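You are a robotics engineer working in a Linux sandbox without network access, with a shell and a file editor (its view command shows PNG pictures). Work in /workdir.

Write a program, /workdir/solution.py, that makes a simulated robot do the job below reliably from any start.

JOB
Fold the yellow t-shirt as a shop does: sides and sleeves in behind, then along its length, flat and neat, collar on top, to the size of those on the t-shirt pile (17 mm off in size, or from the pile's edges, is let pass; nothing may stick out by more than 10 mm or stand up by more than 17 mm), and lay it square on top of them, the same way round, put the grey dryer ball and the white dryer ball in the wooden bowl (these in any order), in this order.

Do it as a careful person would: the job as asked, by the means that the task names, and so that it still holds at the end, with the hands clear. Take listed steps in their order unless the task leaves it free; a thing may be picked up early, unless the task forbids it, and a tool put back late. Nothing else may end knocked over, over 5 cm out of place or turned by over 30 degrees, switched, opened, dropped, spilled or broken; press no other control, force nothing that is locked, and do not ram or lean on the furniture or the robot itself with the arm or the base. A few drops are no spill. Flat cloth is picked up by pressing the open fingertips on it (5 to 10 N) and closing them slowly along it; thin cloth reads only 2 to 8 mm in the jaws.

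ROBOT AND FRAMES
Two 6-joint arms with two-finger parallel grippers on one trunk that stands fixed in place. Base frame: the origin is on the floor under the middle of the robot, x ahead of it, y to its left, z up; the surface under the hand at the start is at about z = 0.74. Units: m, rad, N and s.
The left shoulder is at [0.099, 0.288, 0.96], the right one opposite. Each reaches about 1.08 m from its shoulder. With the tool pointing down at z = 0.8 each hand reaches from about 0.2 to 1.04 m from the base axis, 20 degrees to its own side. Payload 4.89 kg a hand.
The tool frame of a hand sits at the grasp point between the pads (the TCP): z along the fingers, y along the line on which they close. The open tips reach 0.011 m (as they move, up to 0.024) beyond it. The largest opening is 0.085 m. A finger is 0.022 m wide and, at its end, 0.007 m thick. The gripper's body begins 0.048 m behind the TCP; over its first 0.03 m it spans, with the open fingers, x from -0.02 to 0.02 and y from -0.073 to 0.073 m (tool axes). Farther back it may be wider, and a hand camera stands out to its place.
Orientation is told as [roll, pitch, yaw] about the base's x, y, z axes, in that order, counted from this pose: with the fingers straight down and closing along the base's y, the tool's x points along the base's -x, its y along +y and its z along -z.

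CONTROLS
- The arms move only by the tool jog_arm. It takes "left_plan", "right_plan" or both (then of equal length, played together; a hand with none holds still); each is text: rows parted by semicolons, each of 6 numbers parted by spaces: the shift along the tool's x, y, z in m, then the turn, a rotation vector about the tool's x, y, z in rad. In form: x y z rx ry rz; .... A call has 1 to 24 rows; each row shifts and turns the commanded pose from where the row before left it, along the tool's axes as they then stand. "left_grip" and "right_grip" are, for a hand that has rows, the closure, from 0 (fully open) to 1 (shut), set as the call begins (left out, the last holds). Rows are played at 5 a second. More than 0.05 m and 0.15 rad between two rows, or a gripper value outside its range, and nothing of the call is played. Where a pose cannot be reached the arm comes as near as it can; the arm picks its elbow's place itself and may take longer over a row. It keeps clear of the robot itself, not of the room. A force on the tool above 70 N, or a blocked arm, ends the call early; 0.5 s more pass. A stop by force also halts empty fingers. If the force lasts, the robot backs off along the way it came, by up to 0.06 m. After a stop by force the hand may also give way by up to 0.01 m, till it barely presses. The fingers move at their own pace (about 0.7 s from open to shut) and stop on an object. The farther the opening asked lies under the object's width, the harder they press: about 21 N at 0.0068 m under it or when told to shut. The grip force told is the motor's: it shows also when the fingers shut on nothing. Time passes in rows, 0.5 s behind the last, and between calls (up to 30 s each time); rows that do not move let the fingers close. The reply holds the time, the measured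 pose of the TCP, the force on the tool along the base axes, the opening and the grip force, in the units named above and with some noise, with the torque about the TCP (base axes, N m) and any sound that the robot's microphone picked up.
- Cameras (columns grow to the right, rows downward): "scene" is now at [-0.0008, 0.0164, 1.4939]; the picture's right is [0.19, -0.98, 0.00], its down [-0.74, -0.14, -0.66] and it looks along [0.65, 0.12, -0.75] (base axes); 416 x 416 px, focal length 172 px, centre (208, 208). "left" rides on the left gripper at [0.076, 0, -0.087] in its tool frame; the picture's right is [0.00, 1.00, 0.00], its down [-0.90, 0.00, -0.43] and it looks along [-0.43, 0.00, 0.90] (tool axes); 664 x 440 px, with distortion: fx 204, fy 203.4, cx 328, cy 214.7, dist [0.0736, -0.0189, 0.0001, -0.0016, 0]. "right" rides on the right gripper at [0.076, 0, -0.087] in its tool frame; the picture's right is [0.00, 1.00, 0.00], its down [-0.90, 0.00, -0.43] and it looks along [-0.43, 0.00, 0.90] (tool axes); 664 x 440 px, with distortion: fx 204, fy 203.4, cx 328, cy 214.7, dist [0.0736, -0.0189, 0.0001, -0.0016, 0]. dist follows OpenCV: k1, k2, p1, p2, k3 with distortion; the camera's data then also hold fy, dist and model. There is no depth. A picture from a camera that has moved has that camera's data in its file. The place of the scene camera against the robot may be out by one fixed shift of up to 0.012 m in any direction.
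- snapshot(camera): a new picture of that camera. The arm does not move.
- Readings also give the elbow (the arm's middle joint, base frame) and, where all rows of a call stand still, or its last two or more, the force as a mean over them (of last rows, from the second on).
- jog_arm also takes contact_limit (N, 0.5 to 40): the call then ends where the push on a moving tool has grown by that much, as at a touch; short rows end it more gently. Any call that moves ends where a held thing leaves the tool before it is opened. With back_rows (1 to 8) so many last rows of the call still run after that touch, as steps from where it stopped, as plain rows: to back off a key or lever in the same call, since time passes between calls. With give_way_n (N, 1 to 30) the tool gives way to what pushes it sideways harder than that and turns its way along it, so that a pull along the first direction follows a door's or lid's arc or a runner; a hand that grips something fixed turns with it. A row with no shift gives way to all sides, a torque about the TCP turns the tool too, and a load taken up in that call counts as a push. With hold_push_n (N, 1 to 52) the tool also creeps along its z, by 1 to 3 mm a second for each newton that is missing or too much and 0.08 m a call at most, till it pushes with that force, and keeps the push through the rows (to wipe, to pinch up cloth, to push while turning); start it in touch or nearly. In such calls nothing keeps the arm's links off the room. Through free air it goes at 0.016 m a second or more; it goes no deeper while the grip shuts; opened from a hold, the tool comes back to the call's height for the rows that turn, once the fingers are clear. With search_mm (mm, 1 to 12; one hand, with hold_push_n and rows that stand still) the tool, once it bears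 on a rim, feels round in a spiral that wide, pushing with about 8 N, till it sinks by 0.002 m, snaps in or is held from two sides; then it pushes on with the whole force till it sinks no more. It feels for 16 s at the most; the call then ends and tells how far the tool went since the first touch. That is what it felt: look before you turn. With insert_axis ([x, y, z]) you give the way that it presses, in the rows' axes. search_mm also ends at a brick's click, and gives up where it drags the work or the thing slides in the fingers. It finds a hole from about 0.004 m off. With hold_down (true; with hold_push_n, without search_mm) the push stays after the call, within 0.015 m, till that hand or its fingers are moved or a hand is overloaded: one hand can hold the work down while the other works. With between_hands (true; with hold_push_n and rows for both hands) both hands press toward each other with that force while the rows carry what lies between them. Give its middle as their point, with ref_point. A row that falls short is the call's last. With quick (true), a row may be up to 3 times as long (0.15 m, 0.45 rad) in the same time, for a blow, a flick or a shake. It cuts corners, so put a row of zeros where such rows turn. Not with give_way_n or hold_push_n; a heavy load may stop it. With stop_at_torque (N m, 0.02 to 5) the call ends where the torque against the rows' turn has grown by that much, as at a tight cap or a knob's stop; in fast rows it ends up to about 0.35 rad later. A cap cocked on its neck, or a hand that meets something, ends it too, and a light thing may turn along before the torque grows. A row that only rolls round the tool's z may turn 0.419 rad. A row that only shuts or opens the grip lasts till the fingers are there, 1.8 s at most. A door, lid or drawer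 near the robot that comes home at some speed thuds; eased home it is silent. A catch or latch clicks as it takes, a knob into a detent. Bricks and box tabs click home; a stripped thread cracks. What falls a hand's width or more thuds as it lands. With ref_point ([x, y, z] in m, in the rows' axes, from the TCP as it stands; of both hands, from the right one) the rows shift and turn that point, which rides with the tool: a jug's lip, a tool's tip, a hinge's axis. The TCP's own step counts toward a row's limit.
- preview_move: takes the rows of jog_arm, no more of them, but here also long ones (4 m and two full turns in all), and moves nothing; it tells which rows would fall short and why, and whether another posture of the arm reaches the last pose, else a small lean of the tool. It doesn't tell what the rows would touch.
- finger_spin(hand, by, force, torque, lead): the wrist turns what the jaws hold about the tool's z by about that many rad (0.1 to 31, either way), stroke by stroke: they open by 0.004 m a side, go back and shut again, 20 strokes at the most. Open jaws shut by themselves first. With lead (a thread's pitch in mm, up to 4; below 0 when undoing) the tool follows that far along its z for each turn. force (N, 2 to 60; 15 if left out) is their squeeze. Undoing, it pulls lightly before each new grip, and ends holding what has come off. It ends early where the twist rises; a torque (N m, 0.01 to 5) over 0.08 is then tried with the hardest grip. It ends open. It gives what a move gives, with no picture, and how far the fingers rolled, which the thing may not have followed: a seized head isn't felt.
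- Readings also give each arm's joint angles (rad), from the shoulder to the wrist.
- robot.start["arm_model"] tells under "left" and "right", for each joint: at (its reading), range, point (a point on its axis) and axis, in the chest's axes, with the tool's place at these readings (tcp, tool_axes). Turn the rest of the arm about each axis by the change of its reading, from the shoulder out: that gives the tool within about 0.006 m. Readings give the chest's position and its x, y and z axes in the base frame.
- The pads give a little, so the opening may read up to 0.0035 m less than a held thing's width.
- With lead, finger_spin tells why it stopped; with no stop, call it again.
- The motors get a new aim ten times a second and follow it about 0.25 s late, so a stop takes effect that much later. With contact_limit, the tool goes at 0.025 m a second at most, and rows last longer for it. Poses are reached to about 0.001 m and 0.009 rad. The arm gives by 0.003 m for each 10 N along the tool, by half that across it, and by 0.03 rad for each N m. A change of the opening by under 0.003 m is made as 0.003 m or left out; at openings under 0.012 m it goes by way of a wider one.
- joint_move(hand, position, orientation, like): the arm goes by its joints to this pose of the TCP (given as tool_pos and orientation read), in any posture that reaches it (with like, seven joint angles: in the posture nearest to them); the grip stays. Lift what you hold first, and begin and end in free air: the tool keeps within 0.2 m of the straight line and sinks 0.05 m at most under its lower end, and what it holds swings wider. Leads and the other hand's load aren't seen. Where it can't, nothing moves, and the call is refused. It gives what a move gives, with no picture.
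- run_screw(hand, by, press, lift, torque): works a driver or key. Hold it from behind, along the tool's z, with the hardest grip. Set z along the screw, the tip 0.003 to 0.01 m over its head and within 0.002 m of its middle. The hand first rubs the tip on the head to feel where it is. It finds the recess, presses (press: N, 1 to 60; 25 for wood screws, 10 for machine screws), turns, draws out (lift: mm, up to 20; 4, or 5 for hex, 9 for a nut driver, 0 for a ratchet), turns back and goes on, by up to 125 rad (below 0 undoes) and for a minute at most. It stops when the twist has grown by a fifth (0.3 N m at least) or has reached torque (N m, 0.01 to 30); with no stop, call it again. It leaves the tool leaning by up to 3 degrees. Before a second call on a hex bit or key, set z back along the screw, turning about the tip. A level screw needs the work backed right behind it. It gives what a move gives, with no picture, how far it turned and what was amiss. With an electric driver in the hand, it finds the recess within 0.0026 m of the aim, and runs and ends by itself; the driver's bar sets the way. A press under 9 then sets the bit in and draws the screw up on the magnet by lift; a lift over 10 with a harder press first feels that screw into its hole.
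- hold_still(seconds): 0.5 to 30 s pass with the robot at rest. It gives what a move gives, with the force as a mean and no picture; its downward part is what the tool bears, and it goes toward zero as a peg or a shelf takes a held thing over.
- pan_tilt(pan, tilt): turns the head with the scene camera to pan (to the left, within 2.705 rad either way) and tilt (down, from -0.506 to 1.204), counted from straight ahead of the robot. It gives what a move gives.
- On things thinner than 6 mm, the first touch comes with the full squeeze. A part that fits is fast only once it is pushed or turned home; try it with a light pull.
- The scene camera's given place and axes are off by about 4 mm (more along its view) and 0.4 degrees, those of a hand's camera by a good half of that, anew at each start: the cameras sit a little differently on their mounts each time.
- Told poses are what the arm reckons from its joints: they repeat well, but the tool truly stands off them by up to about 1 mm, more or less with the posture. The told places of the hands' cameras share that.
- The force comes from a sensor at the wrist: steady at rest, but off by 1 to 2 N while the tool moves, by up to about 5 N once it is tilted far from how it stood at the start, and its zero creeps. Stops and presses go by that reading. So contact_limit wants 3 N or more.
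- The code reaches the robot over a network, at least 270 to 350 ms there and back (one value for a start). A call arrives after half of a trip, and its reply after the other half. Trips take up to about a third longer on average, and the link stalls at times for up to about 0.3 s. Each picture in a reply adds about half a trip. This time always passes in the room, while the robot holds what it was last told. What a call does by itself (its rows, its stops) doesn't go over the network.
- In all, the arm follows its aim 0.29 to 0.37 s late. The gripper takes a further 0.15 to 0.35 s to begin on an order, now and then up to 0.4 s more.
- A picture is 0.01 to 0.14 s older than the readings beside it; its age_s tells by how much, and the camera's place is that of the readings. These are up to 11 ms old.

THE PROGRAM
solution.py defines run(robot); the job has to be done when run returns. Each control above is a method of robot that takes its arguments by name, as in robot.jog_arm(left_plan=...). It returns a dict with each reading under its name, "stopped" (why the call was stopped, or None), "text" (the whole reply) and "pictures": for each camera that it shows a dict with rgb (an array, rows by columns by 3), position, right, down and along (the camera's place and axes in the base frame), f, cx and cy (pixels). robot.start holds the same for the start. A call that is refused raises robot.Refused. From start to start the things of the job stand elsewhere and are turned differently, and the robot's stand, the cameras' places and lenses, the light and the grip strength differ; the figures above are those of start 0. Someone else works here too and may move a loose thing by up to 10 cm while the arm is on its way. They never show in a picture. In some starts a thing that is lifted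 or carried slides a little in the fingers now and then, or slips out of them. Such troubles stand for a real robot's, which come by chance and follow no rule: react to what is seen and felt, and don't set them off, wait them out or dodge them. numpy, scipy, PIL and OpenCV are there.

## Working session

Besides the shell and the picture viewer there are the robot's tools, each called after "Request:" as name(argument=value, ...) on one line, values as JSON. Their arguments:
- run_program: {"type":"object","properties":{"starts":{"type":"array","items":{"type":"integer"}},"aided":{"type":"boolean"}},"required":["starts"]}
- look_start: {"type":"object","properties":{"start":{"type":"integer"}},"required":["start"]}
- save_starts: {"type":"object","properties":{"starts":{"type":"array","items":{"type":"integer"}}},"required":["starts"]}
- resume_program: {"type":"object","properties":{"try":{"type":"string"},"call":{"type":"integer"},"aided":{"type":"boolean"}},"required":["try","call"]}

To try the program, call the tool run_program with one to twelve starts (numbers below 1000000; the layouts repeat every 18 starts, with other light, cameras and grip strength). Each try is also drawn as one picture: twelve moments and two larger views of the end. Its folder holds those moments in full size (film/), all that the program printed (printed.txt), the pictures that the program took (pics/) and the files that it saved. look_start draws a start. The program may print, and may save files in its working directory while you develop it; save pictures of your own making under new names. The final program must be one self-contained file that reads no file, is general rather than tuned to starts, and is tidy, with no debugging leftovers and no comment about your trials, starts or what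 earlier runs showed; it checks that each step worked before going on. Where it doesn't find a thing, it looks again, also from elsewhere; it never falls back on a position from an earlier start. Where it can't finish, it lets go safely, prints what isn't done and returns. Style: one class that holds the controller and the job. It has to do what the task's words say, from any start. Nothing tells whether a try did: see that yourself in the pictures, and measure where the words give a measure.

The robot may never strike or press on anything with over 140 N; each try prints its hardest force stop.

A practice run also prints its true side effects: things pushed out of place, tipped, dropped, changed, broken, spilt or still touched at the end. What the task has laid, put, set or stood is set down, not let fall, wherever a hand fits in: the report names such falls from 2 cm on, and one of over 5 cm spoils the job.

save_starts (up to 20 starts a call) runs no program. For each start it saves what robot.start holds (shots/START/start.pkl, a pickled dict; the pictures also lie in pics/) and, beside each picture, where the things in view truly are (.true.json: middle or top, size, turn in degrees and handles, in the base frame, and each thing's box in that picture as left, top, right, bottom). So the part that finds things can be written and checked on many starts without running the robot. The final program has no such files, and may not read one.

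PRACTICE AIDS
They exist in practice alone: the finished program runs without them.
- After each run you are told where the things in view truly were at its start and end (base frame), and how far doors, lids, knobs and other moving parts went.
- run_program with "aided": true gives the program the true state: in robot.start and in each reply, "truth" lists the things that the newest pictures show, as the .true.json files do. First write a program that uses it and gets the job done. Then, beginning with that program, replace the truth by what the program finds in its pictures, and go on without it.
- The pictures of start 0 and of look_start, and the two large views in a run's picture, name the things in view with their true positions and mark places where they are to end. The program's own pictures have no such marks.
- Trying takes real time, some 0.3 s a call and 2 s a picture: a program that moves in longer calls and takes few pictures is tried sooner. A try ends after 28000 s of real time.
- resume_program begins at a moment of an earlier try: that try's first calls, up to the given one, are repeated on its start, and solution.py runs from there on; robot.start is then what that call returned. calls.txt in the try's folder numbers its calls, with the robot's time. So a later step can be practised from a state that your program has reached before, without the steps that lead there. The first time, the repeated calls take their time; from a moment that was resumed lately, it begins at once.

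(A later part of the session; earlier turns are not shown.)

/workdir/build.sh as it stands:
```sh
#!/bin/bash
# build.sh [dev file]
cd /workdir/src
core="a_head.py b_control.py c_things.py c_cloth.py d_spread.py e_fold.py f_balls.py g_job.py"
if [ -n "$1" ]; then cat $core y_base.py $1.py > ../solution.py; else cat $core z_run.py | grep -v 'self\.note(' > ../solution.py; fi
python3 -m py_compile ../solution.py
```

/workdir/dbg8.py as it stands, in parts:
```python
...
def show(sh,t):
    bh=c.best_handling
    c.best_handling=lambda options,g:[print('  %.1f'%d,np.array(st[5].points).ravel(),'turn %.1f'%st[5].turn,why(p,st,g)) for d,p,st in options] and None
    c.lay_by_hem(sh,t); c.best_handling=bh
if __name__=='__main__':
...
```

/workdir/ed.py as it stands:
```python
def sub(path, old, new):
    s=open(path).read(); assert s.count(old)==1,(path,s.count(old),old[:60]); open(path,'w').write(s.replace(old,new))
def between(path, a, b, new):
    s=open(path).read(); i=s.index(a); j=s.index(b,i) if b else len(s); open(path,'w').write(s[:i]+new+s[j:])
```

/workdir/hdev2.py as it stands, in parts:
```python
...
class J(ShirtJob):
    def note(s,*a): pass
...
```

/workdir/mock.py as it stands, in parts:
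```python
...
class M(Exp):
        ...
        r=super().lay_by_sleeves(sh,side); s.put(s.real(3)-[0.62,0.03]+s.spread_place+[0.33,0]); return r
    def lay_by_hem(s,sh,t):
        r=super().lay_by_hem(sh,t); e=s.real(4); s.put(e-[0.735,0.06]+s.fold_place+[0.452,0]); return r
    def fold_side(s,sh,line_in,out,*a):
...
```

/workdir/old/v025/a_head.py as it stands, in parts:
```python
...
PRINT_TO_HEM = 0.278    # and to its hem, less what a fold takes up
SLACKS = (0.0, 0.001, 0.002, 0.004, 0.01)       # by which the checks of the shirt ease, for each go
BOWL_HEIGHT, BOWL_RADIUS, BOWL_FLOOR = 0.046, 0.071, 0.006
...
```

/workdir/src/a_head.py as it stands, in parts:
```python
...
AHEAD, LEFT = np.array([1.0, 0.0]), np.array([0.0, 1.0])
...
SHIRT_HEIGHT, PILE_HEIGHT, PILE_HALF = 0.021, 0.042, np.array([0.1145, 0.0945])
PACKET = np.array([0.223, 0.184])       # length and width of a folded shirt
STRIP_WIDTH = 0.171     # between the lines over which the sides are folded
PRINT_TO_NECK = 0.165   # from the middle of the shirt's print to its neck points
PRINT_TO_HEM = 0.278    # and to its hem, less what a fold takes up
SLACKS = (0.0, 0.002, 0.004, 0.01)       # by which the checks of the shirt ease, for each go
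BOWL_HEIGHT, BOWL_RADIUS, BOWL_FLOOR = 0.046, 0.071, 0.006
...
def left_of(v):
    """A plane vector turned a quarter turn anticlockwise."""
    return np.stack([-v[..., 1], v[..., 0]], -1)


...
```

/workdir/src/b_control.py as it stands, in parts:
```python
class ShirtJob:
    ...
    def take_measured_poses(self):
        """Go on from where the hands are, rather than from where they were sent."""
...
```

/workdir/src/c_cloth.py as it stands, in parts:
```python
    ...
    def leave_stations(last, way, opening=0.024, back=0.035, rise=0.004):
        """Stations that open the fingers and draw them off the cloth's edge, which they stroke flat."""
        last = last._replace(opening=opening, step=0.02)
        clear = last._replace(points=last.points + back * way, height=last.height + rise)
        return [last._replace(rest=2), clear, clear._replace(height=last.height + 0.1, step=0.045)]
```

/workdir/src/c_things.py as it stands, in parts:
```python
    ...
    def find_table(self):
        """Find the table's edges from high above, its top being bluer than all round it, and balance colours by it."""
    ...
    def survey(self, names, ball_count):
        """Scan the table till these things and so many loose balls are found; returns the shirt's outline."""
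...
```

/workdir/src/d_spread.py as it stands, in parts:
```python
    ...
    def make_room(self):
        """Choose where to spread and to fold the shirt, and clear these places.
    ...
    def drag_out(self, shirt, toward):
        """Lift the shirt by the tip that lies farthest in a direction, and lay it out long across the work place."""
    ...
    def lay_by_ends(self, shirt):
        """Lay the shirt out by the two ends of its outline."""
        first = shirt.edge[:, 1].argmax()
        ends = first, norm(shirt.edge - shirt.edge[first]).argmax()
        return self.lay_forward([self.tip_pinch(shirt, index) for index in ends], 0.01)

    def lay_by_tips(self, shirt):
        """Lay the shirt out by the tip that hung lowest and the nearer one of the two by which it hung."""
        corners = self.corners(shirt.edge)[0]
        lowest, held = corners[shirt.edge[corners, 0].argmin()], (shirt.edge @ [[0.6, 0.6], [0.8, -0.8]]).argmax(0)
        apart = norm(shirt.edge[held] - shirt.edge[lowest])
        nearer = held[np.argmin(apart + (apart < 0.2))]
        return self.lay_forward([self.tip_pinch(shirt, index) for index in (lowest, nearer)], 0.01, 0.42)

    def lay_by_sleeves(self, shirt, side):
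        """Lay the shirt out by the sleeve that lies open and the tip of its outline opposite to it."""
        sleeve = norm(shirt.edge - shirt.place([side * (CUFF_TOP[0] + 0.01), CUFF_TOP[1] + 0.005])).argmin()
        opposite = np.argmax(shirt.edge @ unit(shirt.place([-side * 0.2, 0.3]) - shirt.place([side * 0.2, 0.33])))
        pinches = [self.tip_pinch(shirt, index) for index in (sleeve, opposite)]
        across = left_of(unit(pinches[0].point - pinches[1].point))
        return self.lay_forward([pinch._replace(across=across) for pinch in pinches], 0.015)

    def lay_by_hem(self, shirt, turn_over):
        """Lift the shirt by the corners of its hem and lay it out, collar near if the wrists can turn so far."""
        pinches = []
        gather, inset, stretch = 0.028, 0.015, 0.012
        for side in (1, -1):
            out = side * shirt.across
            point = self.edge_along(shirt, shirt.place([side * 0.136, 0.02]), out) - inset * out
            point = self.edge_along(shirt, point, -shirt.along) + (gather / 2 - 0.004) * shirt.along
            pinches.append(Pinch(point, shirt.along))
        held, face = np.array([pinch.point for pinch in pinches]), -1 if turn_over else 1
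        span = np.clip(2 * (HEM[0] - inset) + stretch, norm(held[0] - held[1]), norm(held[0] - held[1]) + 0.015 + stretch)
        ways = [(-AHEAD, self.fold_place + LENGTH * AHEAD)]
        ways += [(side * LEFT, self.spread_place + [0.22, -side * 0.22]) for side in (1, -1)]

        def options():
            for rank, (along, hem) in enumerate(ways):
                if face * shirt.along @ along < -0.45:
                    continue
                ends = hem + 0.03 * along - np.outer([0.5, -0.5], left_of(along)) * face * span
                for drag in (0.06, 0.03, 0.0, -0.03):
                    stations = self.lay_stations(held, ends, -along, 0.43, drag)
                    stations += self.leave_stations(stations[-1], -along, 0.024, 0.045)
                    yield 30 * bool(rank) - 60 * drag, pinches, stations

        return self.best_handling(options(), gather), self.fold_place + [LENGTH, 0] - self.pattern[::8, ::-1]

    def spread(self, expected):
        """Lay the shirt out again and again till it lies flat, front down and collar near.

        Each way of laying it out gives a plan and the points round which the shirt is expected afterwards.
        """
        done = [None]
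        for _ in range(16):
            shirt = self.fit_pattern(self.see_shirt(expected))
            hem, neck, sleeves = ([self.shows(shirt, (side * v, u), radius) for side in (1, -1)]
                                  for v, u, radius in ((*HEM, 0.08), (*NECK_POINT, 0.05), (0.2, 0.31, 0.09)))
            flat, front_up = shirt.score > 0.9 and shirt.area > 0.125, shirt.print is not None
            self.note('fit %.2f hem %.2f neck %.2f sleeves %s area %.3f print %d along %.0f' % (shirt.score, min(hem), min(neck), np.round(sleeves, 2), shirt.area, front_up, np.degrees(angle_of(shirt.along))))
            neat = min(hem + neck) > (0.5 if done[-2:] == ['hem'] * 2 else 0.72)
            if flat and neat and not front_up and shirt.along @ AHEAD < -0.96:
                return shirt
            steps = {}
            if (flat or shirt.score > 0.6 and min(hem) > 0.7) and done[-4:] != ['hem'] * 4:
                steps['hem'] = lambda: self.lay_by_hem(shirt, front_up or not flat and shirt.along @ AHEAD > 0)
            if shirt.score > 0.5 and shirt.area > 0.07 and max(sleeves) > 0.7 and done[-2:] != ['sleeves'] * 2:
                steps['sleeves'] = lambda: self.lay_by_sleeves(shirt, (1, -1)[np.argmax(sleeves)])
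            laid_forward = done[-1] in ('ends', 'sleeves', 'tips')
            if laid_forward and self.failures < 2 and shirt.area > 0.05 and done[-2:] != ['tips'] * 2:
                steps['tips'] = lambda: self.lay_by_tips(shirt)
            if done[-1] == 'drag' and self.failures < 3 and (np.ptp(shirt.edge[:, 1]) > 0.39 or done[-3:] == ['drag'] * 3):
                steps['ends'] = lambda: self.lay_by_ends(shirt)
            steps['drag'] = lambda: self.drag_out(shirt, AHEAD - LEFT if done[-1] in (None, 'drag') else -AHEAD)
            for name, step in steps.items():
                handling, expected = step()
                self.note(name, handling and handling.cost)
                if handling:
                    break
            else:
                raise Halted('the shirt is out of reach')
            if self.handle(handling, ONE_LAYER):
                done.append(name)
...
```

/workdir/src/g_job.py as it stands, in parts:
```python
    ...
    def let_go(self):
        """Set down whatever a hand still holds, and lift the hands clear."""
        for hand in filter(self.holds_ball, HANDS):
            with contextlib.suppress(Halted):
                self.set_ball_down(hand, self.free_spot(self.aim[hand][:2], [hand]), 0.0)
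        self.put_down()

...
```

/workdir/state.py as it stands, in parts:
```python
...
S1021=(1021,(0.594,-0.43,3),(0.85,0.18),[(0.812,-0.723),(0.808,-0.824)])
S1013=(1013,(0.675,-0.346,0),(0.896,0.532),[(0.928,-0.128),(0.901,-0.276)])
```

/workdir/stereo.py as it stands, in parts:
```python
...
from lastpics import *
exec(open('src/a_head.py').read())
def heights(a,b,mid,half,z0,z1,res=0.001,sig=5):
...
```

```bash
cd /workdir; export OMP_NUM_THREADS=1 OPENBLAS_NUM_THREADS=1; python3 - <<'E'
from ed import *
sub('src/a_head.py','PACKET = np.array([0.223, 0.184])','PACKET = np.array([0.223, 0.185])')
sub('src/a_head.py','STRIP_WIDTH = 0.171 ','STRIP_WIDTH = 0.174 ')
sub('src/a_head.py','SLACKS = (0.0, 0.002, 0.004, 0.01)       #','SLACKS = (0.0, 0.001, 0.002, 0.004, 0.01)       #')
sub('src/c_cloth.py','return [last._replace(rest=2), clear,','return [last._replace(rest=5), clear,')
sub('src/c_cloth.py','"""Stations that open the fingers and draw them off the cloth\'s edge, which they stroke flat."""','"""Stations that open the fingers, wait for them, and draw them off the cloth\'s edge, which they stroke flat."""')
sub('src/d_spread.py','''    def lay_by_hem(self, shirt, turn_over):
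        """Lift the shirt by the corners of its hem and lay it out, collar near if the wrists can turn so far."""''','''    def lay_by_hem(self, shirt, turn_over, sides):
        """Lift the shirt by the corners of its hem and lay it out, collar near if need be by way of one of these sides."""''')
sub('src/d_spread.py','''[0.22, -side * 0.22]) for side in (1, -1)]''','''[0.22, -side * 0.22]) for side in sides]''')
between('src/d_spread.py','            steps = {}\n','            for name, step in steps.items():','''            wearers_right = left_of(shirt.along) * (1 if front_up else -1)
            wrong_way_round = flat and wearers_right @ LEFT < 0.5
            steps = {}
            if (flat or shirt.score > 0.6 and min(hem) > 0.7) and done[-4:] != ['hem'] * 4:
                sides = () if done[-1] == 'hem' and abs(shirt.along @ AHEAD) < 0.5 else (1, -1)
                steps['hem'] = lambda: self.lay_by_hem(shirt, front_up or not flat and shirt.along @ AHEAD > 0, sides)
            if wrong_way_round:
                steps['drag'] = lambda: self.drag_out(shirt, wearers_right)
            if shirt.score > 0.5 and shirt.area > 0.07 and max(sleeves) > 0.7 and done[-2:] != ['sleeves'] * 2:
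                steps['sleeves'] = lambda: self.lay_by_sleeves(shirt, (1, -1)[np.argmax(sleeves)])
            laid_forward = done[-1] in ('ends', 'sleeves', 'tips')
            if laid_forward and self.failures < 2 and shirt.area > 0.05 and done[-2:] != ['tips'] * 2:
                steps['tips'] = lambda: self.lay_by_tips(shirt)
            if done[-1] == 'drag' and self.failures < 3 and (np.ptp(shirt.edge[:, 1]) > 0.39 or done[-3:] == ['drag'] * 3):
                steps['ends'] = lambda: self.lay_by_ends(shirt)
            steps.setdefault('drag', lambda: self.drag_out(shirt, AHEAD - LEFT if done[-1] in (None, 'drag') else -AHEAD))
''')
sub('src/d_spread.py','''        Each way of laying it out gives a plan and the points round which the shirt is expected afterwards.
''','''        Each way of laying it out gives a plan and the points round which the shirt is expected afterwards. Laid
        out by two hands, the shirt keeps its sides, and its wearer's right side has to end up on the left.
''')
sub('mock.py','''def lay_by_hem(s,sh,t):
        r=super().lay_by_hem(sh,t)''','''def lay_by_hem(s,sh,*t):
        r=super().lay_by_hem(sh,*t)''')
sub('state.py','[(0.928,-0.128),(0.901,-0.276)]','[(0.92,-0.42),(0.91,-0.32)]')
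sub('dbg8.py','c.lay_by_hem(sh,t);','c.lay_by_hem(sh,t,(1,-1));')
E
sed -n '/def spread/,$p' src/d_spread.py; ./build.sh y_exp; python3 dbg8.py | tail -31
```

```text
    def spread(self, expected):
        """Lay the shirt out again and again till it lies flat, front down and collar near.

        Each way of laying it out gives a plan and the points round which the shirt is expected afterwards. Laid
        out by two hands, the shirt keeps its sides, and its wearer's right side has to end up on the left.
        """
        done = [None]
        for _ in range(16):
            shirt = self.fit_pattern(self.see_shirt(expected))
            hem, neck, sleeves = ([self.shows(shirt, (side * v, u), radius) for side in (1, -1)]
                                  for v, u, radius in ((*HEM, 0.08), (*NECK_POINT, 0.05), (0.2, 0.31, 0.09)))
            flat, front_up = shirt.score > 0.9 and shirt.area > 0.125, shirt.print is not None
            self.note('fit %.2f hem %.2f neck %.2f sleeves %s area %.3f print %d along %.0f' % (shirt.score, min(hem), min(neck), np.round(sleeves, 2), shirt.area, front_up, np.degrees(angle_of(shirt.along))))
            neat = min(hem + neck) > (0.5 if done[-2:] == ['hem'] * 2 else 0.72)
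            if flat and neat and not front_up and shirt.along @ AHEAD < -0.96:
                return shirt
            wearers_right = left_of(shirt.along) * (1 if front_up else -1)
            wrong_way_round = flat and wearers_right @ LEFT < 0.5
            steps = {}
            if (flat or shirt.score > 0.6 and min(hem) > 0.7) and done[-4:] != ['hem'] * 4:
                sides = () if done[-1] == 'hem' and abs(shirt.along @ AHEAD) < 0.5 else (1, -1)
                steps['hem'] = lambda: self.lay_by_hem(shirt, front_up or not flat and shirt.along @ AHEAD > 0, sides)
            if wrong_way_round:
                steps['drag'] = lambda: self.drag_out(shirt, wearers_right)
            if shirt.score > 0.5 and shirt.area > 0.07 and max(sleeves) > 0.7 and done[-2:] != ['sleeves'] * 2:
                steps['sleeves'] = lambda: self.lay_by_sleeves(shirt, (1, -1)[np.argmax(sleeves)])
            laid_forward = done[-1] in ('ends', 'sleeves', 'tips')
            if laid_forward and self.failures < 2 and shirt.area > 0.05 and done[-2:] != ['tips'] * 2:
                steps['tips'] = lambda: self.lay_by_tips(shirt)
            if done[-1] == 'drag' and self.failures < 3 and (np.ptp(shirt.edge[:, 1]) > 0.39 or done[-3:] == ['drag'] * 3):
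                steps['ends'] = lambda: self.lay_by_ends(shirt)
            steps.setdefault('drag', lambda: self.drag_out(shirt, AHEAD - LEFT if done[-1] in (None, 'drag') else -AHEAD))
            for name, step in steps.items():
                handling, expected = step()
                self.note(name, handling and handling.cost)
                if handling:
                    break
            else:
                raise Halted('the shirt is out of reach')
            if self.handle(handling, ONE_LAYER):
                done.append(name)
            else:
                expected = np.vstack([expected, shirt.edge[::8]])
        raise Halted('the shirt could not be spread flat')
1013 #19
  -3.6 [ 0.91 -0.12  0.91  0.18] turn 0.1 p p p p ok ok ok ok
  -1.8 [ 0.91 -0.12  0.91  0.18] turn 0.1 p p p p ok ok ok ok
  0.0 [ 0.91 -0.12  0.91  0.18] turn 0.1 p p p p ok ok ok ok
  1.8 [ 0.91 -0.12  0.91  0.18] turn 0.1 p p p p ok ok ok ok
  26.4 [ 0.58 -0.18  0.88 -0.18] turn -1.4 p p p p 3 3 4 ok
  28.2 [ 0.58 -0.18  0.88 -0.18] turn -1.4 p p p p 3 3 3 ok
  30.0 [ 0.58 -0.18  0.88 -0.18] turn -1.4 p p p p 3 3 3 ok
  31.8 [ 0.58 -0.18  0.88 -0.18] turn -1.4 p p p p 3 3 4 ok
  26.4 [0.88 0.2  0.58 0.2 ] turn 1.7 p p p p ok 3 3 3
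  28.2 [0.88 0.2  0.58 0.2 ] turn 1.7 p p p p ok 3 3 3
  30.0 [0.88 0.2  0.58 0.2 ] turn 1.7 p p p p ok 3 3 3
  31.8 [0.88 0.2  0.58 0.2 ] turn 1.7 p p p p ok 3 ok 3
1013 #14
  26.4 [ 0.58 -0.18  0.88 -0.18] turn 1.6 3 3 3 3 p p p p
  28.2 [ 0.58 -0.18  0.88 -0.18] turn 1.6 3 3 3 3 p p p p
  30.0 [ 0.58 -0.18  0.88 -0.18] turn 1.6 3 3 3 3 p p p p
  31.8 [ 0.58 -0.18  0.88 -0.18] turn 1.6 4 4 4 ok p p p p
  26.4 [0.88 0.2  0.58 0.2 ] turn -1.6 3 3 3 3 p p p p
  28.2 [0.88 0.2  0.58 0.2 ] turn -1.6 ok 4 4 4 p p p p
  30.0 [0.88 0.2  0.58 0.2 ] turn -1.6 ok 4 4 4 p p p p
  31.8 [0.88 0.2  0.58 0.2 ] turn -1.6 ok 4 4 4 p p p p
1013 #16
  -3.6 [ 0.91  0.18  0.91 -0.12] turn -1.6 p p p p p 4 p 4
  -1.8 [ 0.91  0.18  0.91 -0.12] turn -1.6 p p p p p 4 p 3
  0.0 [ 0.91  0.18  0.91 -0.12] turn -1.6 p p p p p 4 p 4
  1.8 [ 0.91  0.18  0.91 -0.12] turn -1.6 p p p p p 4 p 4
  26.4 [0.58 0.2  0.88 0.2 ] turn 0.0 p p p p p 3 p 3
  28.2 [0.58 0.2  0.88 0.2 ] turn 0.0 p p p p p 3 p ok
  30.0 [0.58 0.2  0.88 0.2 ] turn 0.0 p p p p p ok p ok
  31.8 [0.58 0.2  0.88 0.2 ] turn 0.0 p p p p p ok p ok
```

```bash
cd /workdir; export OMP_NUM_THREADS=1 OPENBLAS_NUM_THREADS=1; cp src/y_exp.py old/y_exp_026.py; cat > src/y_flip.py <<'E'

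class Exp(Dev):
    cap = 430
    inverted = False
    def best_handling(self, *a):
        h = super().best_handling(*a); self.note('plan', h and (list(h.holding), round(h.cost, 2))); return h
    def see_shirt(self, *a): self.last_shirt = super().see_shirt(*a); self.note('SEEN'); return self.last_shirt
    def fit_pattern(self, shirt):
        shirt = super().fit_pattern(shirt)
        if self.inverted: shirt.print = shirt.middle if shirt.print is None and shirt.score > 0.9 and shirt.area > 0.125 else None
        return shirt
    def lay_by_hem(self, shirt, turn_over, sides): return super().lay_by_hem(shirt, turn_over, sides if self.V['sides'] else ())
    def job(self, start):
        self.V = dict(sides=start >= 2100); self.note(self.V)
        self.find_table()
        shirt = self.survey(['shirt', 'bowl', 'pile'], 2); self.make_room()
        for self.inverted in (False, True, False):
            try: shirt = self.spread(shirt.edge[::6]); self.note('SPREAD DONE', self.reply['time_s'])
            except Halted as e: self.note('HALT', e); self.take_measured_poses(); self.let_go(); shirt = self.last_shirt
E
python3 mock.py "[5,13,1]" | cut -c1-200; ./build.sh y_flip; python3 -c "import solution"; python3 -c "print([(n,n%18) for n in (2016+1,2016+4,2016+7,2016+9,2016+0,2016+14,2106+5,2106+13,2106+17,2106+2,2106+6,2106+16)])"
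```

```text
5 [0.51 0.01] [0.49 0.02] t 400 cpu 7 pics 42 F <pile -0.35> l0.16/0.1s lr0.10/0.2s rl0.09/0.3s rl-1.43/0.3s lr0.17/0.1s rl0.40/0.2s rl0.05/0.1s lr0.13/0.2s F F F F F F F F <pile -0.13> balls [0.028 0
13 [ 0.48 -0.16] [ 0.46 -0.08] t 352 cpu 8 pics 41 F <bowl 0.19> r0.43/0.2s lr0.15/0.2s rl0.14/0.8s rl-2.12/0.2s rl0.38/0.1s rl0.57/0.1s rl0.05/0.1s FAIL/0.4s F <pile -0.44> lr0.27/0.2s F F F F F F F 
1 [0.3 0. ] [0.28 0.  ] t 312 cpu 7 pics 33 l0.01/0.1s lr0.03/0.1s rl0.03/0.8s rl-3.57/0.3s rl0.06/0.2s lr0.06/0.1s rl0.05/0.1s lr1.13/0.2s F F F F F NOFOLLOW F balls [0.028 0.024] 
[(2017, 1), (2020, 4), (2023, 7), (2025, 9), (2016, 0), (2030, 14), (2111, 5), (2119, 13), (2123, 17), (2108, 2), (2112, 6), (2122, 16)]
```

Request:
run_program(starts=[2016,2017,2020,2023,2025,2030,2108,2111,2112,2119,2122,2123], aided=true)

```text
start 2016: the program ran to its end; ended at 296 s after 124 calls; force stops 0; side effects: none; picture: runs/032_start2016/film.png
truly, at the start (base frame, m): yellow t-shirt middle [0.494, 0.42, 0.766], its own corners (two of the hem, then the upper outer ends) [[0.512, 0.415, 0.741], [0.472, 0.469, 0.741], [0.446, 0.502, 0.745], [0.568, 0.355, 0.741]], the middle of its top edge [0.48, 0.534, 0.741], 24% lying open; grey dryer ball middle [0.778, -0.198, 0.765], turned -91.0 degrees; bowl top [0.662, 0.4, 0.746], turned -110.0 degrees; white dryer ball middle [0.672, -0.346, 0.765], turned -103.0 degrees; wooden bowl middle [0.662, 0.4, 0.763], turned -110.0 degrees; folded blue t-shirt middle [0.473, -0.317, 0.771], turned -90.0 degrees; folded green t-shirt middle [0.472, -0.326, 0.75], turned -93.0 degrees
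truly, at the end (base frame, m): yellow t-shirt middle [0.527, 0.062, 0.743], its own corners (two of the hem, then the upper outer ends) [[0.751, 0.224, 0.75], [0.752, -0.094, 0.75], [0.416, -0.18, 0.746], [0.409, 0.303, 0.744]], the middle of its top edge [0.326, 0.059, 0.742], 100% lying open; grey dryer ball middle [0.78, -0.316, 0.765], turned -96.0 degrees; bowl top [0.662, 0.4, 0.746], turned -110.0 degrees; white dryer ball middle [0.672, -0.346, 0.765], turned -103.0 degrees; wooden bowl middle [0.662, 0.4, 0.763], turned -110.0 degrees
Handling the shirt was broken off: the fingers caught too little cloth

start 2017: the program ran to its end; ended at 314 s after 134 calls; force stops 0; side effects: none; picture: runs/032_start2017/film.png
truly, at the start (base frame, m): yellow t-shirt middle [0.354, 0.384, 0.766], its own corners (two of the hem, then the upper outer ends) [[0.369, 0.373, 0.741], [0.354, 0.438, 0.741], [0.345, 0.479, 0.745], [0.394, 0.294, 0.741]], the middle of its top edge [0.389, 0.494, 0.741], 23% lying open; grey dryer ball middle [0.479, -0.232, 0.765], turned -78.0 degrees; bowl top [0.628, 0.461, 0.746], turned -64.0 degrees; white dryer ball middle [0.608, -0.27, 0.765], turned -88.0 degrees; wooden bowl middle [0.628, 0.461, 0.763], turned -64.0 degrees; laundry whitener box middle [0.84, 0.65, 0.825], turned -84.0 degrees
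truly, at the end (base frame, m): yellow t-shirt middle [0.495, 0.005, 0.744], its own corners (two of the hem, then the upper outer ends) [[0.716, 0.165, 0.749], [0.716, -0.144, 0.748], [0.392, -0.22, 0.751], [0.406, 0.217, 0.743]], the middle of its top edge [0.293, 0.004, 0.742], 96% lying open; grey dryer ball middle [0.563, -0.356, 0.765], turned -78.0 degrees; bowl top [0.628, 0.461, 0.746], turned -64.0 degrees; white dryer ball middle [0.662, -0.354, 0.765], turned -87.0 degrees; wooden bowl middle [0.628, 0.461, 0.763], turned -64.0 degrees; laundry whitener box middle [0.84, 0.65, 0.825], turned -84.0 degrees

start 2020: the program ran to its end; ended at 292 s after 114 calls; force stops 0; side effects: none; picture: runs/032_start2020/film.png
truly, at the start (base frame, m): yellow t-shirt middle [0.574, 0.255, 0.766], its own corners (two of the hem, then the upper outer ends) [[0.591, 0.246, 0.741], [0.565, 0.308, 0.741], [0.548, 0.346, 0.745], [0.63, 0.174, 0.741]], the middle of its top edge [0.589, 0.369, 0.741], 24% lying open; grey dryer ball middle [0.782, -0.323, 0.765], turned -82.0 degrees; bowl top [0.796, 0.45, 0.746], turned -63.0 degrees; white dryer ball middle [0.837, -0.479, 0.765], turned -106.0 degrees; wooden bowl middle [0.796, 0.45, 0.763], turned -63.0 degrees; folded blue t-shirt middle [0.574, -0.441, 0.771], turned -94.0 degrees; folded green t-shirt middle [0.572, -0.453, 0.75], turned -97.0 degrees
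truly, at the end (base frame, m): yellow t-shirt middle [0.622, 0.008, 0.743], its own corners (two of the hem, then the upper outer ends) [[0.849, 0.167, 0.754], [0.849, -0.152, 0.75], [0.509, -0.23, 0.743], [0.507, 0.246, 0.748]], the middle of its top edge [0.42, 0.008, 0.742], 100% lying open; grey dryer ball middle [0.782, -0.323, 0.765], turned -82.0 degrees; bowl top [0.796, 0.45, 0.746], turned -63.0 degrees; white dryer ball middle [0.837, -0.479, 0.765], turned -106.0 degrees; wooden bowl middle [0.796, 0.45, 0.763], turned -63.0 degrees

start 2023: the program ran to its end; ended at 290 s after 122 calls; force stops 0; side effects: none; picture: runs/032_start2023/film.png
truly, at the start (base frame, m): yellow t-shirt middle [0.409, 0.011, 0.766], its own corners (two of the hem, then the upper outer ends) [[0.428, 0.007, 0.741], [0.386, 0.059, 0.741], [0.359, 0.092, 0.745], [0.485, -0.052, 0.741]], the middle of its top edge [0.393, 0.125, 0.741], 24% lying open; grey dryer ball middle [0.721, -0.731, 0.765], turned -97.0 degrees; bowl top [0.577, 0.045, 0.746], turned -90.0 degrees; white dryer ball middle [0.624, -0.74, 0.765], turned -127.0 degrees; wooden bowl middle [0.577, 0.045, 0.763], turned -90.0 degrees; folded blue t-shirt middle [0.419, -0.775, 0.771], turned -78.0 degrees; folded green t-shirt middle [0.421, -0.777, 0.75], turned -80.0 degrees
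truly, at the end (base frame, m): yellow t-shirt middle [0.497, -0.058, 0.744], its own corners (two of the hem, then the upper outer ends) [[0.715, 0.099, 0.757], [0.721, -0.217, 0.75], [0.389, -0.297, 0.742], [0.382, 0.173, 0.755]], the middle of its top edge [0.296, -0.06, 0.742], 98% lying open; grey dryer ball middle [0.721, -0.731, 0.765], turned -97.0 degrees; bowl top [0.578, 0.212, 0.746], turned -85.0 degrees; white dryer ball middle [0.624, -0.74, 0.765], turned -127.0 degrees; folded blue t-shirt middle [0.419, -0.775, 0.771], turned -78.0 degrees; folded green t-shirt middle [0.421, -0.777, 0.75], turned -80.0 degrees

start 2025: the program ran to its end; ended at 299 s after 120 calls; force stops 0; side effects: none; picture: runs/032_start2025/film.png
truly, at the start (base frame, m): yellow t-shirt middle [0.639, 0.383, 0.766], its own corners (two of the hem, then the upper outer ends) [[0.657, 0.376, 0.741], [0.626, 0.435, 0.741], [0.606, 0.472, 0.745], [0.702, 0.307, 0.741]], the middle of its top edge [0.645, 0.498, 0.741], 24% lying open; grey dryer ball middle [0.948, -0.212, 0.765], turned -87.0 degrees; bowl top [0.843, 0.313, 0.746], turned -105.0 degrees; white dryer ball middle [0.889, -0.429, 0.765], turned -118.0 degrees; wooden bowl middle [0.843, 0.313, 0.763], turned -105.0 degrees; folded blue t-shirt middle [0.62, -0.427, 0.771], turned -99.0 degrees; folded green t-shirt middle [0.617, -0.44, 0.75], turned -102.0 degrees
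truly, at the end (base frame, m): yellow t-shirt middle [0.678, -0.004, 0.743], its own corners (two of the hem, then the upper outer ends) [[0.91, 0.153, 0.752], [0.903, -0.165, 0.749], [0.563, -0.244, 0.748], [0.573, 0.224, 0.744]], the middle of its top edge [0.477, -0.004, 0.742], 98% lying open; grey dryer ball middle [0.95, -0.501, 0.765], turned -87.0 degrees; bowl top [0.843, 0.313, 0.746], turned -105.0 degrees; white dryer ball middle [0.889, -0.429, 0.765], turned -118.0 degrees; wooden bowl middle [0.843, 0.313, 0.763], turned -105.0 degrees

start 2030: the program ran to its end; ended at 302 s after 121 calls; force stops 0; side effects: none; picture: runs/032_start2030/film.png
truly, at the start (base frame, m): yellow t-shirt middle [0.616, 0.309, 0.766], its own corners (two of the hem, then the upper outer ends) [[0.632, 0.299, 0.741], [0.61, 0.362, 0.741], [0.595, 0.401, 0.745], [0.667, 0.224, 0.741]], the middle of its top edge [0.638, 0.422, 0.741], 23% lying open; grey dryer ball middle [0.788, -0.236, 0.765], turned -67.0 degrees; bowl top [0.839, 0.501, 0.746], turned -117.0 degrees; white dryer ball middle [0.906, -0.439, 0.765], turned -108.0 degrees; folded blue t-shirt middle [0.623, -0.435, 0.771], turned -94.0 degrees; wooden bowl middle [0.839, 0.501, 0.763], turned -117.0 degrees; folded green t-shirt middle [0.621, -0.447, 0.75], turned -96.0 degrees
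truly, at the end (base frame, m): yellow t-shirt middle [0.67, 0.008, 0.743], its own corners (two of the hem, then the upper outer ends) [[0.898, 0.166, 0.748], [0.899, -0.155, 0.749], [0.554, -0.232, 0.747], [0.562, 0.248, 0.75]], the middle of its top edge [0.469, 0.009, 0.742], 99% lying open; grey dryer ball middle [0.826, -0.346, 0.765], turned -68.0 degrees; bowl top [0.839, 0.501, 0.746], turned -117.0 degrees; white dryer ball middle [0.906, -0.439, 0.765], turned -108.0 degrees; wooden bowl middle [0.839, 0.501, 0.763], turned -117.0 degrees

start 2108: the program ran to its end; ended at 251 s after 93 calls; force stops 0; side effects: none; picture: runs/032_start2108/film.png
truly, at the start (base frame, m): yellow t-shirt middle [0.611, 0.424, 0.766], its own corners (two of the hem, then the upper outer ends) [[0.629, 0.421, 0.741], [0.584, 0.47, 0.741], [0.555, 0.501, 0.745], [0.691, 0.366, 0.741]], the middle of its top edge [0.586, 0.536, 0.741], 24% lying open; grey dryer ball middle [0.925, -0.195, 0.765], turned -117.0 degrees; bowl top [0.843, 0.452, 0.746], turned -94.0 degrees; white dryer ball middle [0.864, -0.4, 0.765], turned -64.0 degrees; wooden bowl middle [0.843, 0.452, 0.763], turned -94.0 degrees; folded blue t-shirt middle [0.606, -0.427, 0.771], turned -84.0 degrees; folded green t-shirt middle [0.608, -0.432, 0.75], turned -87.0 degrees
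truly, at the end (base frame, m): yellow t-shirt middle [0.67, 0.009, 0.744], its own corners (two of the hem, then the upper outer ends) [[0.899, 0.161, 0.744], [0.892, -0.149, 0.746], [0.576, -0.169, 0.741], [0.591, 0.193, 0.741]], the middle of its top edge [0.469, 0.016, 0.742], 96% lying open; grey dryer ball middle [0.969, -0.345, 0.765], turned -117.0 degrees; bowl top [0.843, 0.452, 0.746], turned -94.0 degrees; white dryer ball middle [0.864, -0.4, 0.765], turned -64.0 degrees; wooden bowl middle [0.843, 0.452, 0.763], turned -94.0 degrees

start 2111: the program ran to its end; ended at 355 s after 142 calls; force stops 0; side effects: sk pile was pushed out of place; picture: runs/032_start2111/film.png
truly, at the start (base frame, m): yellow t-shirt middle [0.651, 0.487, 0.766], its own corners (two of the hem, then the upper outer ends) [[0.668, 0.479, 0.741], [0.64, 0.539, 0.741], [0.621, 0.577, 0.745], [0.71, 0.408, 0.741]], the middle of its top edge [0.661, 0.602, 0.741], 24% lying open; grey dryer ball middle [0.928, -0.128, 0.765], turned -108.0 degrees; bowl top [0.896, 0.532, 0.746], turned -103.0 degrees; white dryer ball middle [0.901, -0.276, 0.765], turned -103.0 degrees; wooden bowl middle [0.896, 0.532, 0.763], turned -103.0 degrees
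truly, at the end (base frame, m): yellow t-shirt middle [0.725, 0.031, 0.743], its own corners (two of the hem, then the upper outer ends) [[0.952, 0.192, 0.742], [0.953, -0.123, 0.752], [0.612, -0.216, 0.748], [0.614, 0.272, 0.75]], the middle of its top edge [0.525, 0.03, 0.742], 100% lying open; grey dryer ball middle [0.867, -0.42, 0.765], turned -108.0 degrees; bowl top [0.896, 0.532, 0.746], turned -103.0 degrees; white dryer ball middle [0.95, -0.358, 0.765], turned -102.0 degrees; wooden bowl middle [0.896, 0.532, 0.763], turned -103.0 degrees

start 2112: the program ran to its end; ended at 234 s after 100 calls; force stops 0; side effects: none; picture: runs/032_start2112/film.png
truly, at the start (base frame, m): yellow t-shirt middle [0.354, 0.476, 0.766], its own corners (two of the hem, then the upper outer ends) [[0.37, 0.465, 0.741], [0.351, 0.529, 0.741], [0.338, 0.569, 0.745], [0.401, 0.389, 0.741]], the middle of its top edge [0.381, 0.587, 0.741], 24% lying open; grey dryer ball middle [0.597, -0.302, 0.765], turned -68.0 degrees; bowl top [0.592, 0.304, 0.746], turned -59.0 degrees; white dryer ball middle [0.677, -0.347, 0.765], turned -107.0 degrees; wooden bowl middle [0.592, 0.304, 0.763], turned -59.0 degrees; laundry whitener box middle [0.84, 0.65, 0.825], turned -84.0 degrees; folded blue t-shirt middle [0.358, -0.367, 0.771], turned -86.0 degrees
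truly, at the end (base frame, m): yellow t-shirt middle [0.484, 0.022, 0.744], its own corners (two of the hem, then the upper outer ends) [[0.711, 0.185, 0.746], [0.706, -0.124, 0.746], [0.385, -0.158, 0.741], [0.397, 0.209, 0.741]], the middle of its top edge [0.282, 0.018, 0.742], 96% lying open; grey dryer ball middle [0.697, -0.397, 0.765], turned -71.0 degrees; bowl top [0.592, 0.304, 0.746], turned -59.0 degrees; white dryer ball middle [0.599, -0.414, 0.765], turned -108.0 degrees; wooden bowl middle [0.592, 0.304, 0.763], turned -59.0 degrees; laundry whitener box middle [0.84, 0.65, 0.825], turned -84.0 degrees

start 2119: the program ran to its end; ended at 432 s after 158 calls; force stops 0; side effects: none; picture: runs/032_start2119/film.png
truly, at the start (base frame, m): yellow t-shirt middle [0.61, -0.05, 0.766], its own corners (two of the hem, then the upper outer ends) [[0.626, -0.058, 0.741], [0.599, 0.003, 0.741], [0.58, 0.041, 0.745], [0.668, -0.13, 0.741]], the middle of its top edge [0.621, 0.065, 0.741], 24% lying open; grey dryer ball middle [0.812, -0.723, 0.765], turned -58.0 degrees; bowl top [0.851, 0.019, 0.746], turned -88.0 degrees; white dryer ball middle [0.809, -0.824, 0.765], turned -102.0 degrees; folded blue t-shirt middle [0.605, -0.811, 0.771], turned -88.0 degrees; folded green t-shirt middle [0.604, -0.818, 0.75], turned -91.0 degrees; wooden bowl middle [0.851, 0.019, 0.763], turned -88.0 degrees
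truly, at the end (base frame, m): yellow t-shirt middle [0.685, -0.136, 0.745], its own corners (two of the hem, then the upper outer ends) [[0.489, 0.03, 0.751], [0.469, -0.287, 0.742], [0.779, -0.391, 0.751], [0.782, 0.109, 0.75]], the middle of its top edge [0.697, -0.14, 0.746], 75% lying open; grey dryer ball middle [0.812, -0.723, 0.765], turned -58.0 degrees; bowl top [0.855, 0.211, 0.746], turned -85.0 degrees; wooden bowl middle [0.855, 0.211, 0.763], turned -85.0 degrees; laundry whitener box middle [1.09, 0.2, 0.825], turned -84.0 degrees

start 2122: the program ran to its end; ended at 229 s after 90 calls; force stops 0; side effects: none; picture: runs/032_start2122/film.png
truly, at the start (base frame, m): yellow t-shirt middle [0.545, 0.489, 0.766], its own corners (two of the hem, then the upper outer ends) [[0.563, 0.482, 0.741], [0.529, 0.54, 0.741], [0.508, 0.576, 0.745], [0.611, 0.415, 0.741]], the middle of its top edge [0.546, 0.604, 0.741], 24% lying open; grey dryer ball middle [0.84, -0.097, 0.765], turned -98.0 degrees; bowl top [0.742, 0.362, 0.746], turned -67.0 degrees; white dryer ball middle [0.728, -0.309, 0.765], turned -83.0 degrees; folded blue t-shirt middle [0.516, -0.314, 0.771], turned -90.0 degrees; wooden bowl middle [0.742, 0.362, 0.763], turned -67.0 degrees; folded green t-shirt middle [0.515, -0.324, 0.75], turned -93.0 degrees
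truly, at the end (base frame, m): yellow t-shirt middle [0.572, 0.063, 0.744], its own corners (two of the hem, then the upper outer ends) [[0.792, 0.218, 0.742], [0.799, -0.084, 0.752], [0.435, -0.121, 0.753], [0.493, 0.239, 0.741]], the middle of its top edge [0.37, 0.061, 0.742], 94% lying open; grey dryer ball middle [0.833, -0.345, 0.765], turned -105.0 degrees; bowl top [0.742, 0.364, 0.746], turned -67.0 degrees; white dryer ball middle [0.728, -0.309, 0.765], turned -83.0 degrees; wooden bowl middle [0.742, 0.364, 0.763], turned -67.0 degrees

start 2123: the program ran to its end; ended at 308 s after 114 calls; force stops 0; side effects: none; picture: runs/032_start2123/film.png
truly, at the start (base frame, m): yellow t-shirt middle [0.735, 0.302, 0.766], its own corners (two of the hem, then the upper outer ends) [[0.752, 0.294, 0.741], [0.723, 0.354, 0.741], [0.703, 0.392, 0.745], [0.795, 0.224, 0.741]], the middle of its top edge [0.743, 0.417, 0.741], 24% lying open; grey dryer ball middle [0.923, -0.341, 0.765], turned -56.0 degrees; bowl top [0.96, 0.426, 0.746], turned -104.0 degrees; white dryer ball middle [0.916, -0.441, 0.765], turned -103.0 degrees; folded blue t-shirt middle [0.723, -0.332, 0.771], turned -93.0 degrees; folded green t-shirt middle [0.721, -0.344, 0.75], turned -96.0 degrees
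truly, at the end (base frame, m): yellow t-shirt middle [0.769, 0.044, 0.743], its own corners (two of the hem, then the upper outer ends) [[0.994, 0.21, 0.749], [1.001, -0.113, 0.749], [0.663, -0.199, 0.745], [0.651, 0.286, 0.744]], the middle of its top edge [0.568, 0.038, 0.742], 99% lying open; grey dryer ball middle [0.923, -0.341, 0.765], turned -56.0 degrees; bowl top [0.96, 0.426, 0.746], turned -104.0 degrees; white dryer ball middle [0.916, -0.441, 0.765], turned -103.0 degrees
```

```bash
cd /workdir; grep 'fit\|hem \|drag \|sleeves \|tips \|ends \|SPREAD' runs/032_start2119/log.txt | cut -c1-220 | head -80; wc -l src/*.py
```

```text
fit 0.32 hem 0.00 neck 0.00 sleeves [0.98 0.  ] area 0.036 print 0 along 31
drag 0.4262300519106207
fit 0.37 hem 0.00 neck 0.00 sleeves [0.27 0.  ] area 0.055 print 0 along -102
ends 0.12153559161087635
fit 0.75 hem 0.00 neck 0.68 sleeves [0.58 1.  ] area 0.098 print 0 along 145
sleeves 0.0538256706270728
fit 0.91 hem 1.00 neck 0.00 sleeves [0.76 0.55] area 0.104 print 0 along -4
hem -2.0942872026751216
fit 1.37 hem 1.00 neck 1.00 sleeves [0.87 1.  ] area 0.144 print 0 along 179
SPREAD DONE 124.8
fit 1.36 hem 1.00 neck 1.00 sleeves [0.89 1.  ] area 0.144 print 1 along 179
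hem 28.360020093202564
fit 1.34 hem 1.00 neck 1.00 sleeves [0.37 1.  ] area 0.144 print 0 along 93
hem None
drag 0.5160123709014471
fit 0.39 hem 0.00 neck 0.00 sleeves [0.  0.2] area 0.053 print 0 along -72
ends 0.12121142635456714
fit 0.42 hem 0.00 neck 0.74 sleeves [0.48 0.47] area 0.082 print 0 along 133
tips 2.0368634681767275
fit 0.75 hem 0.00 neck 0.94 sleeves [0.19 1.  ] area 0.106 print 0 along 92
sleeves 0.06934516072140201
fit 0.64 hem 0.00 neck 1.00 sleeves [0.45 0.99] area 0.084 print 0 along 143
sleeves 0.05966851319297095
fit 0.36 hem 0.00 neck 0.00 sleeves [0.69 0.63] area 0.067 print 0 along 7
tips 2.409744092860258
fit 0.60 hem 0.00 neck 0.00 sleeves [0.98 0.73] area 0.103 print 0 along -102
sleeves 0.358063710822512
fit 0.99 hem 1.00 neck 0.00 sleeves [0.59 0.76] area 0.110 print 0 along 2
hem -2.0942872026751216
fit 1.48 hem 1.00 neck 1.00 sleeves [1. 1.] area 0.147 print 0 along 178
SPREAD DONE 344.2
fit 1.43 hem 1.00 neck 1.00 sleeves [1. 1.] area 0.147 print 1 along 178
hem 28.36102490267418
fit 1.20 hem 1.00 neck 1.00 sleeves [0.24 0.46] area 0.142 print 0 along 90
hem None
drag 0.5713489823682657
fit 0.39 hem 0.00 neck 0.00 sleeves [0.49 0.  ] area 0.064 print 0 along 141
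ends 0.06675542628869749
fit 0.83 hem 0.00 neck 0.89 sleeves [0.81 1.  ] area 0.103 print 0 along 140
sleeves 0.053719776979018564
   197 src/a_head.py
   315 src/b_control.py
   225 src/c_cloth.py
   173 src/c_things.py
   229 src/d_spread.py
   232 src/e_fold.py
   134 src/f_balls.py
    64 src/g_job.py
    15 src/p_probe.py
     2 src/x_layouts.py
    39 src/y_base.py
    23 src/y_exp.py
    19 src/y_flip.py
    32 src/y_push.py
     4 src/z_run.py
  1703 total
```

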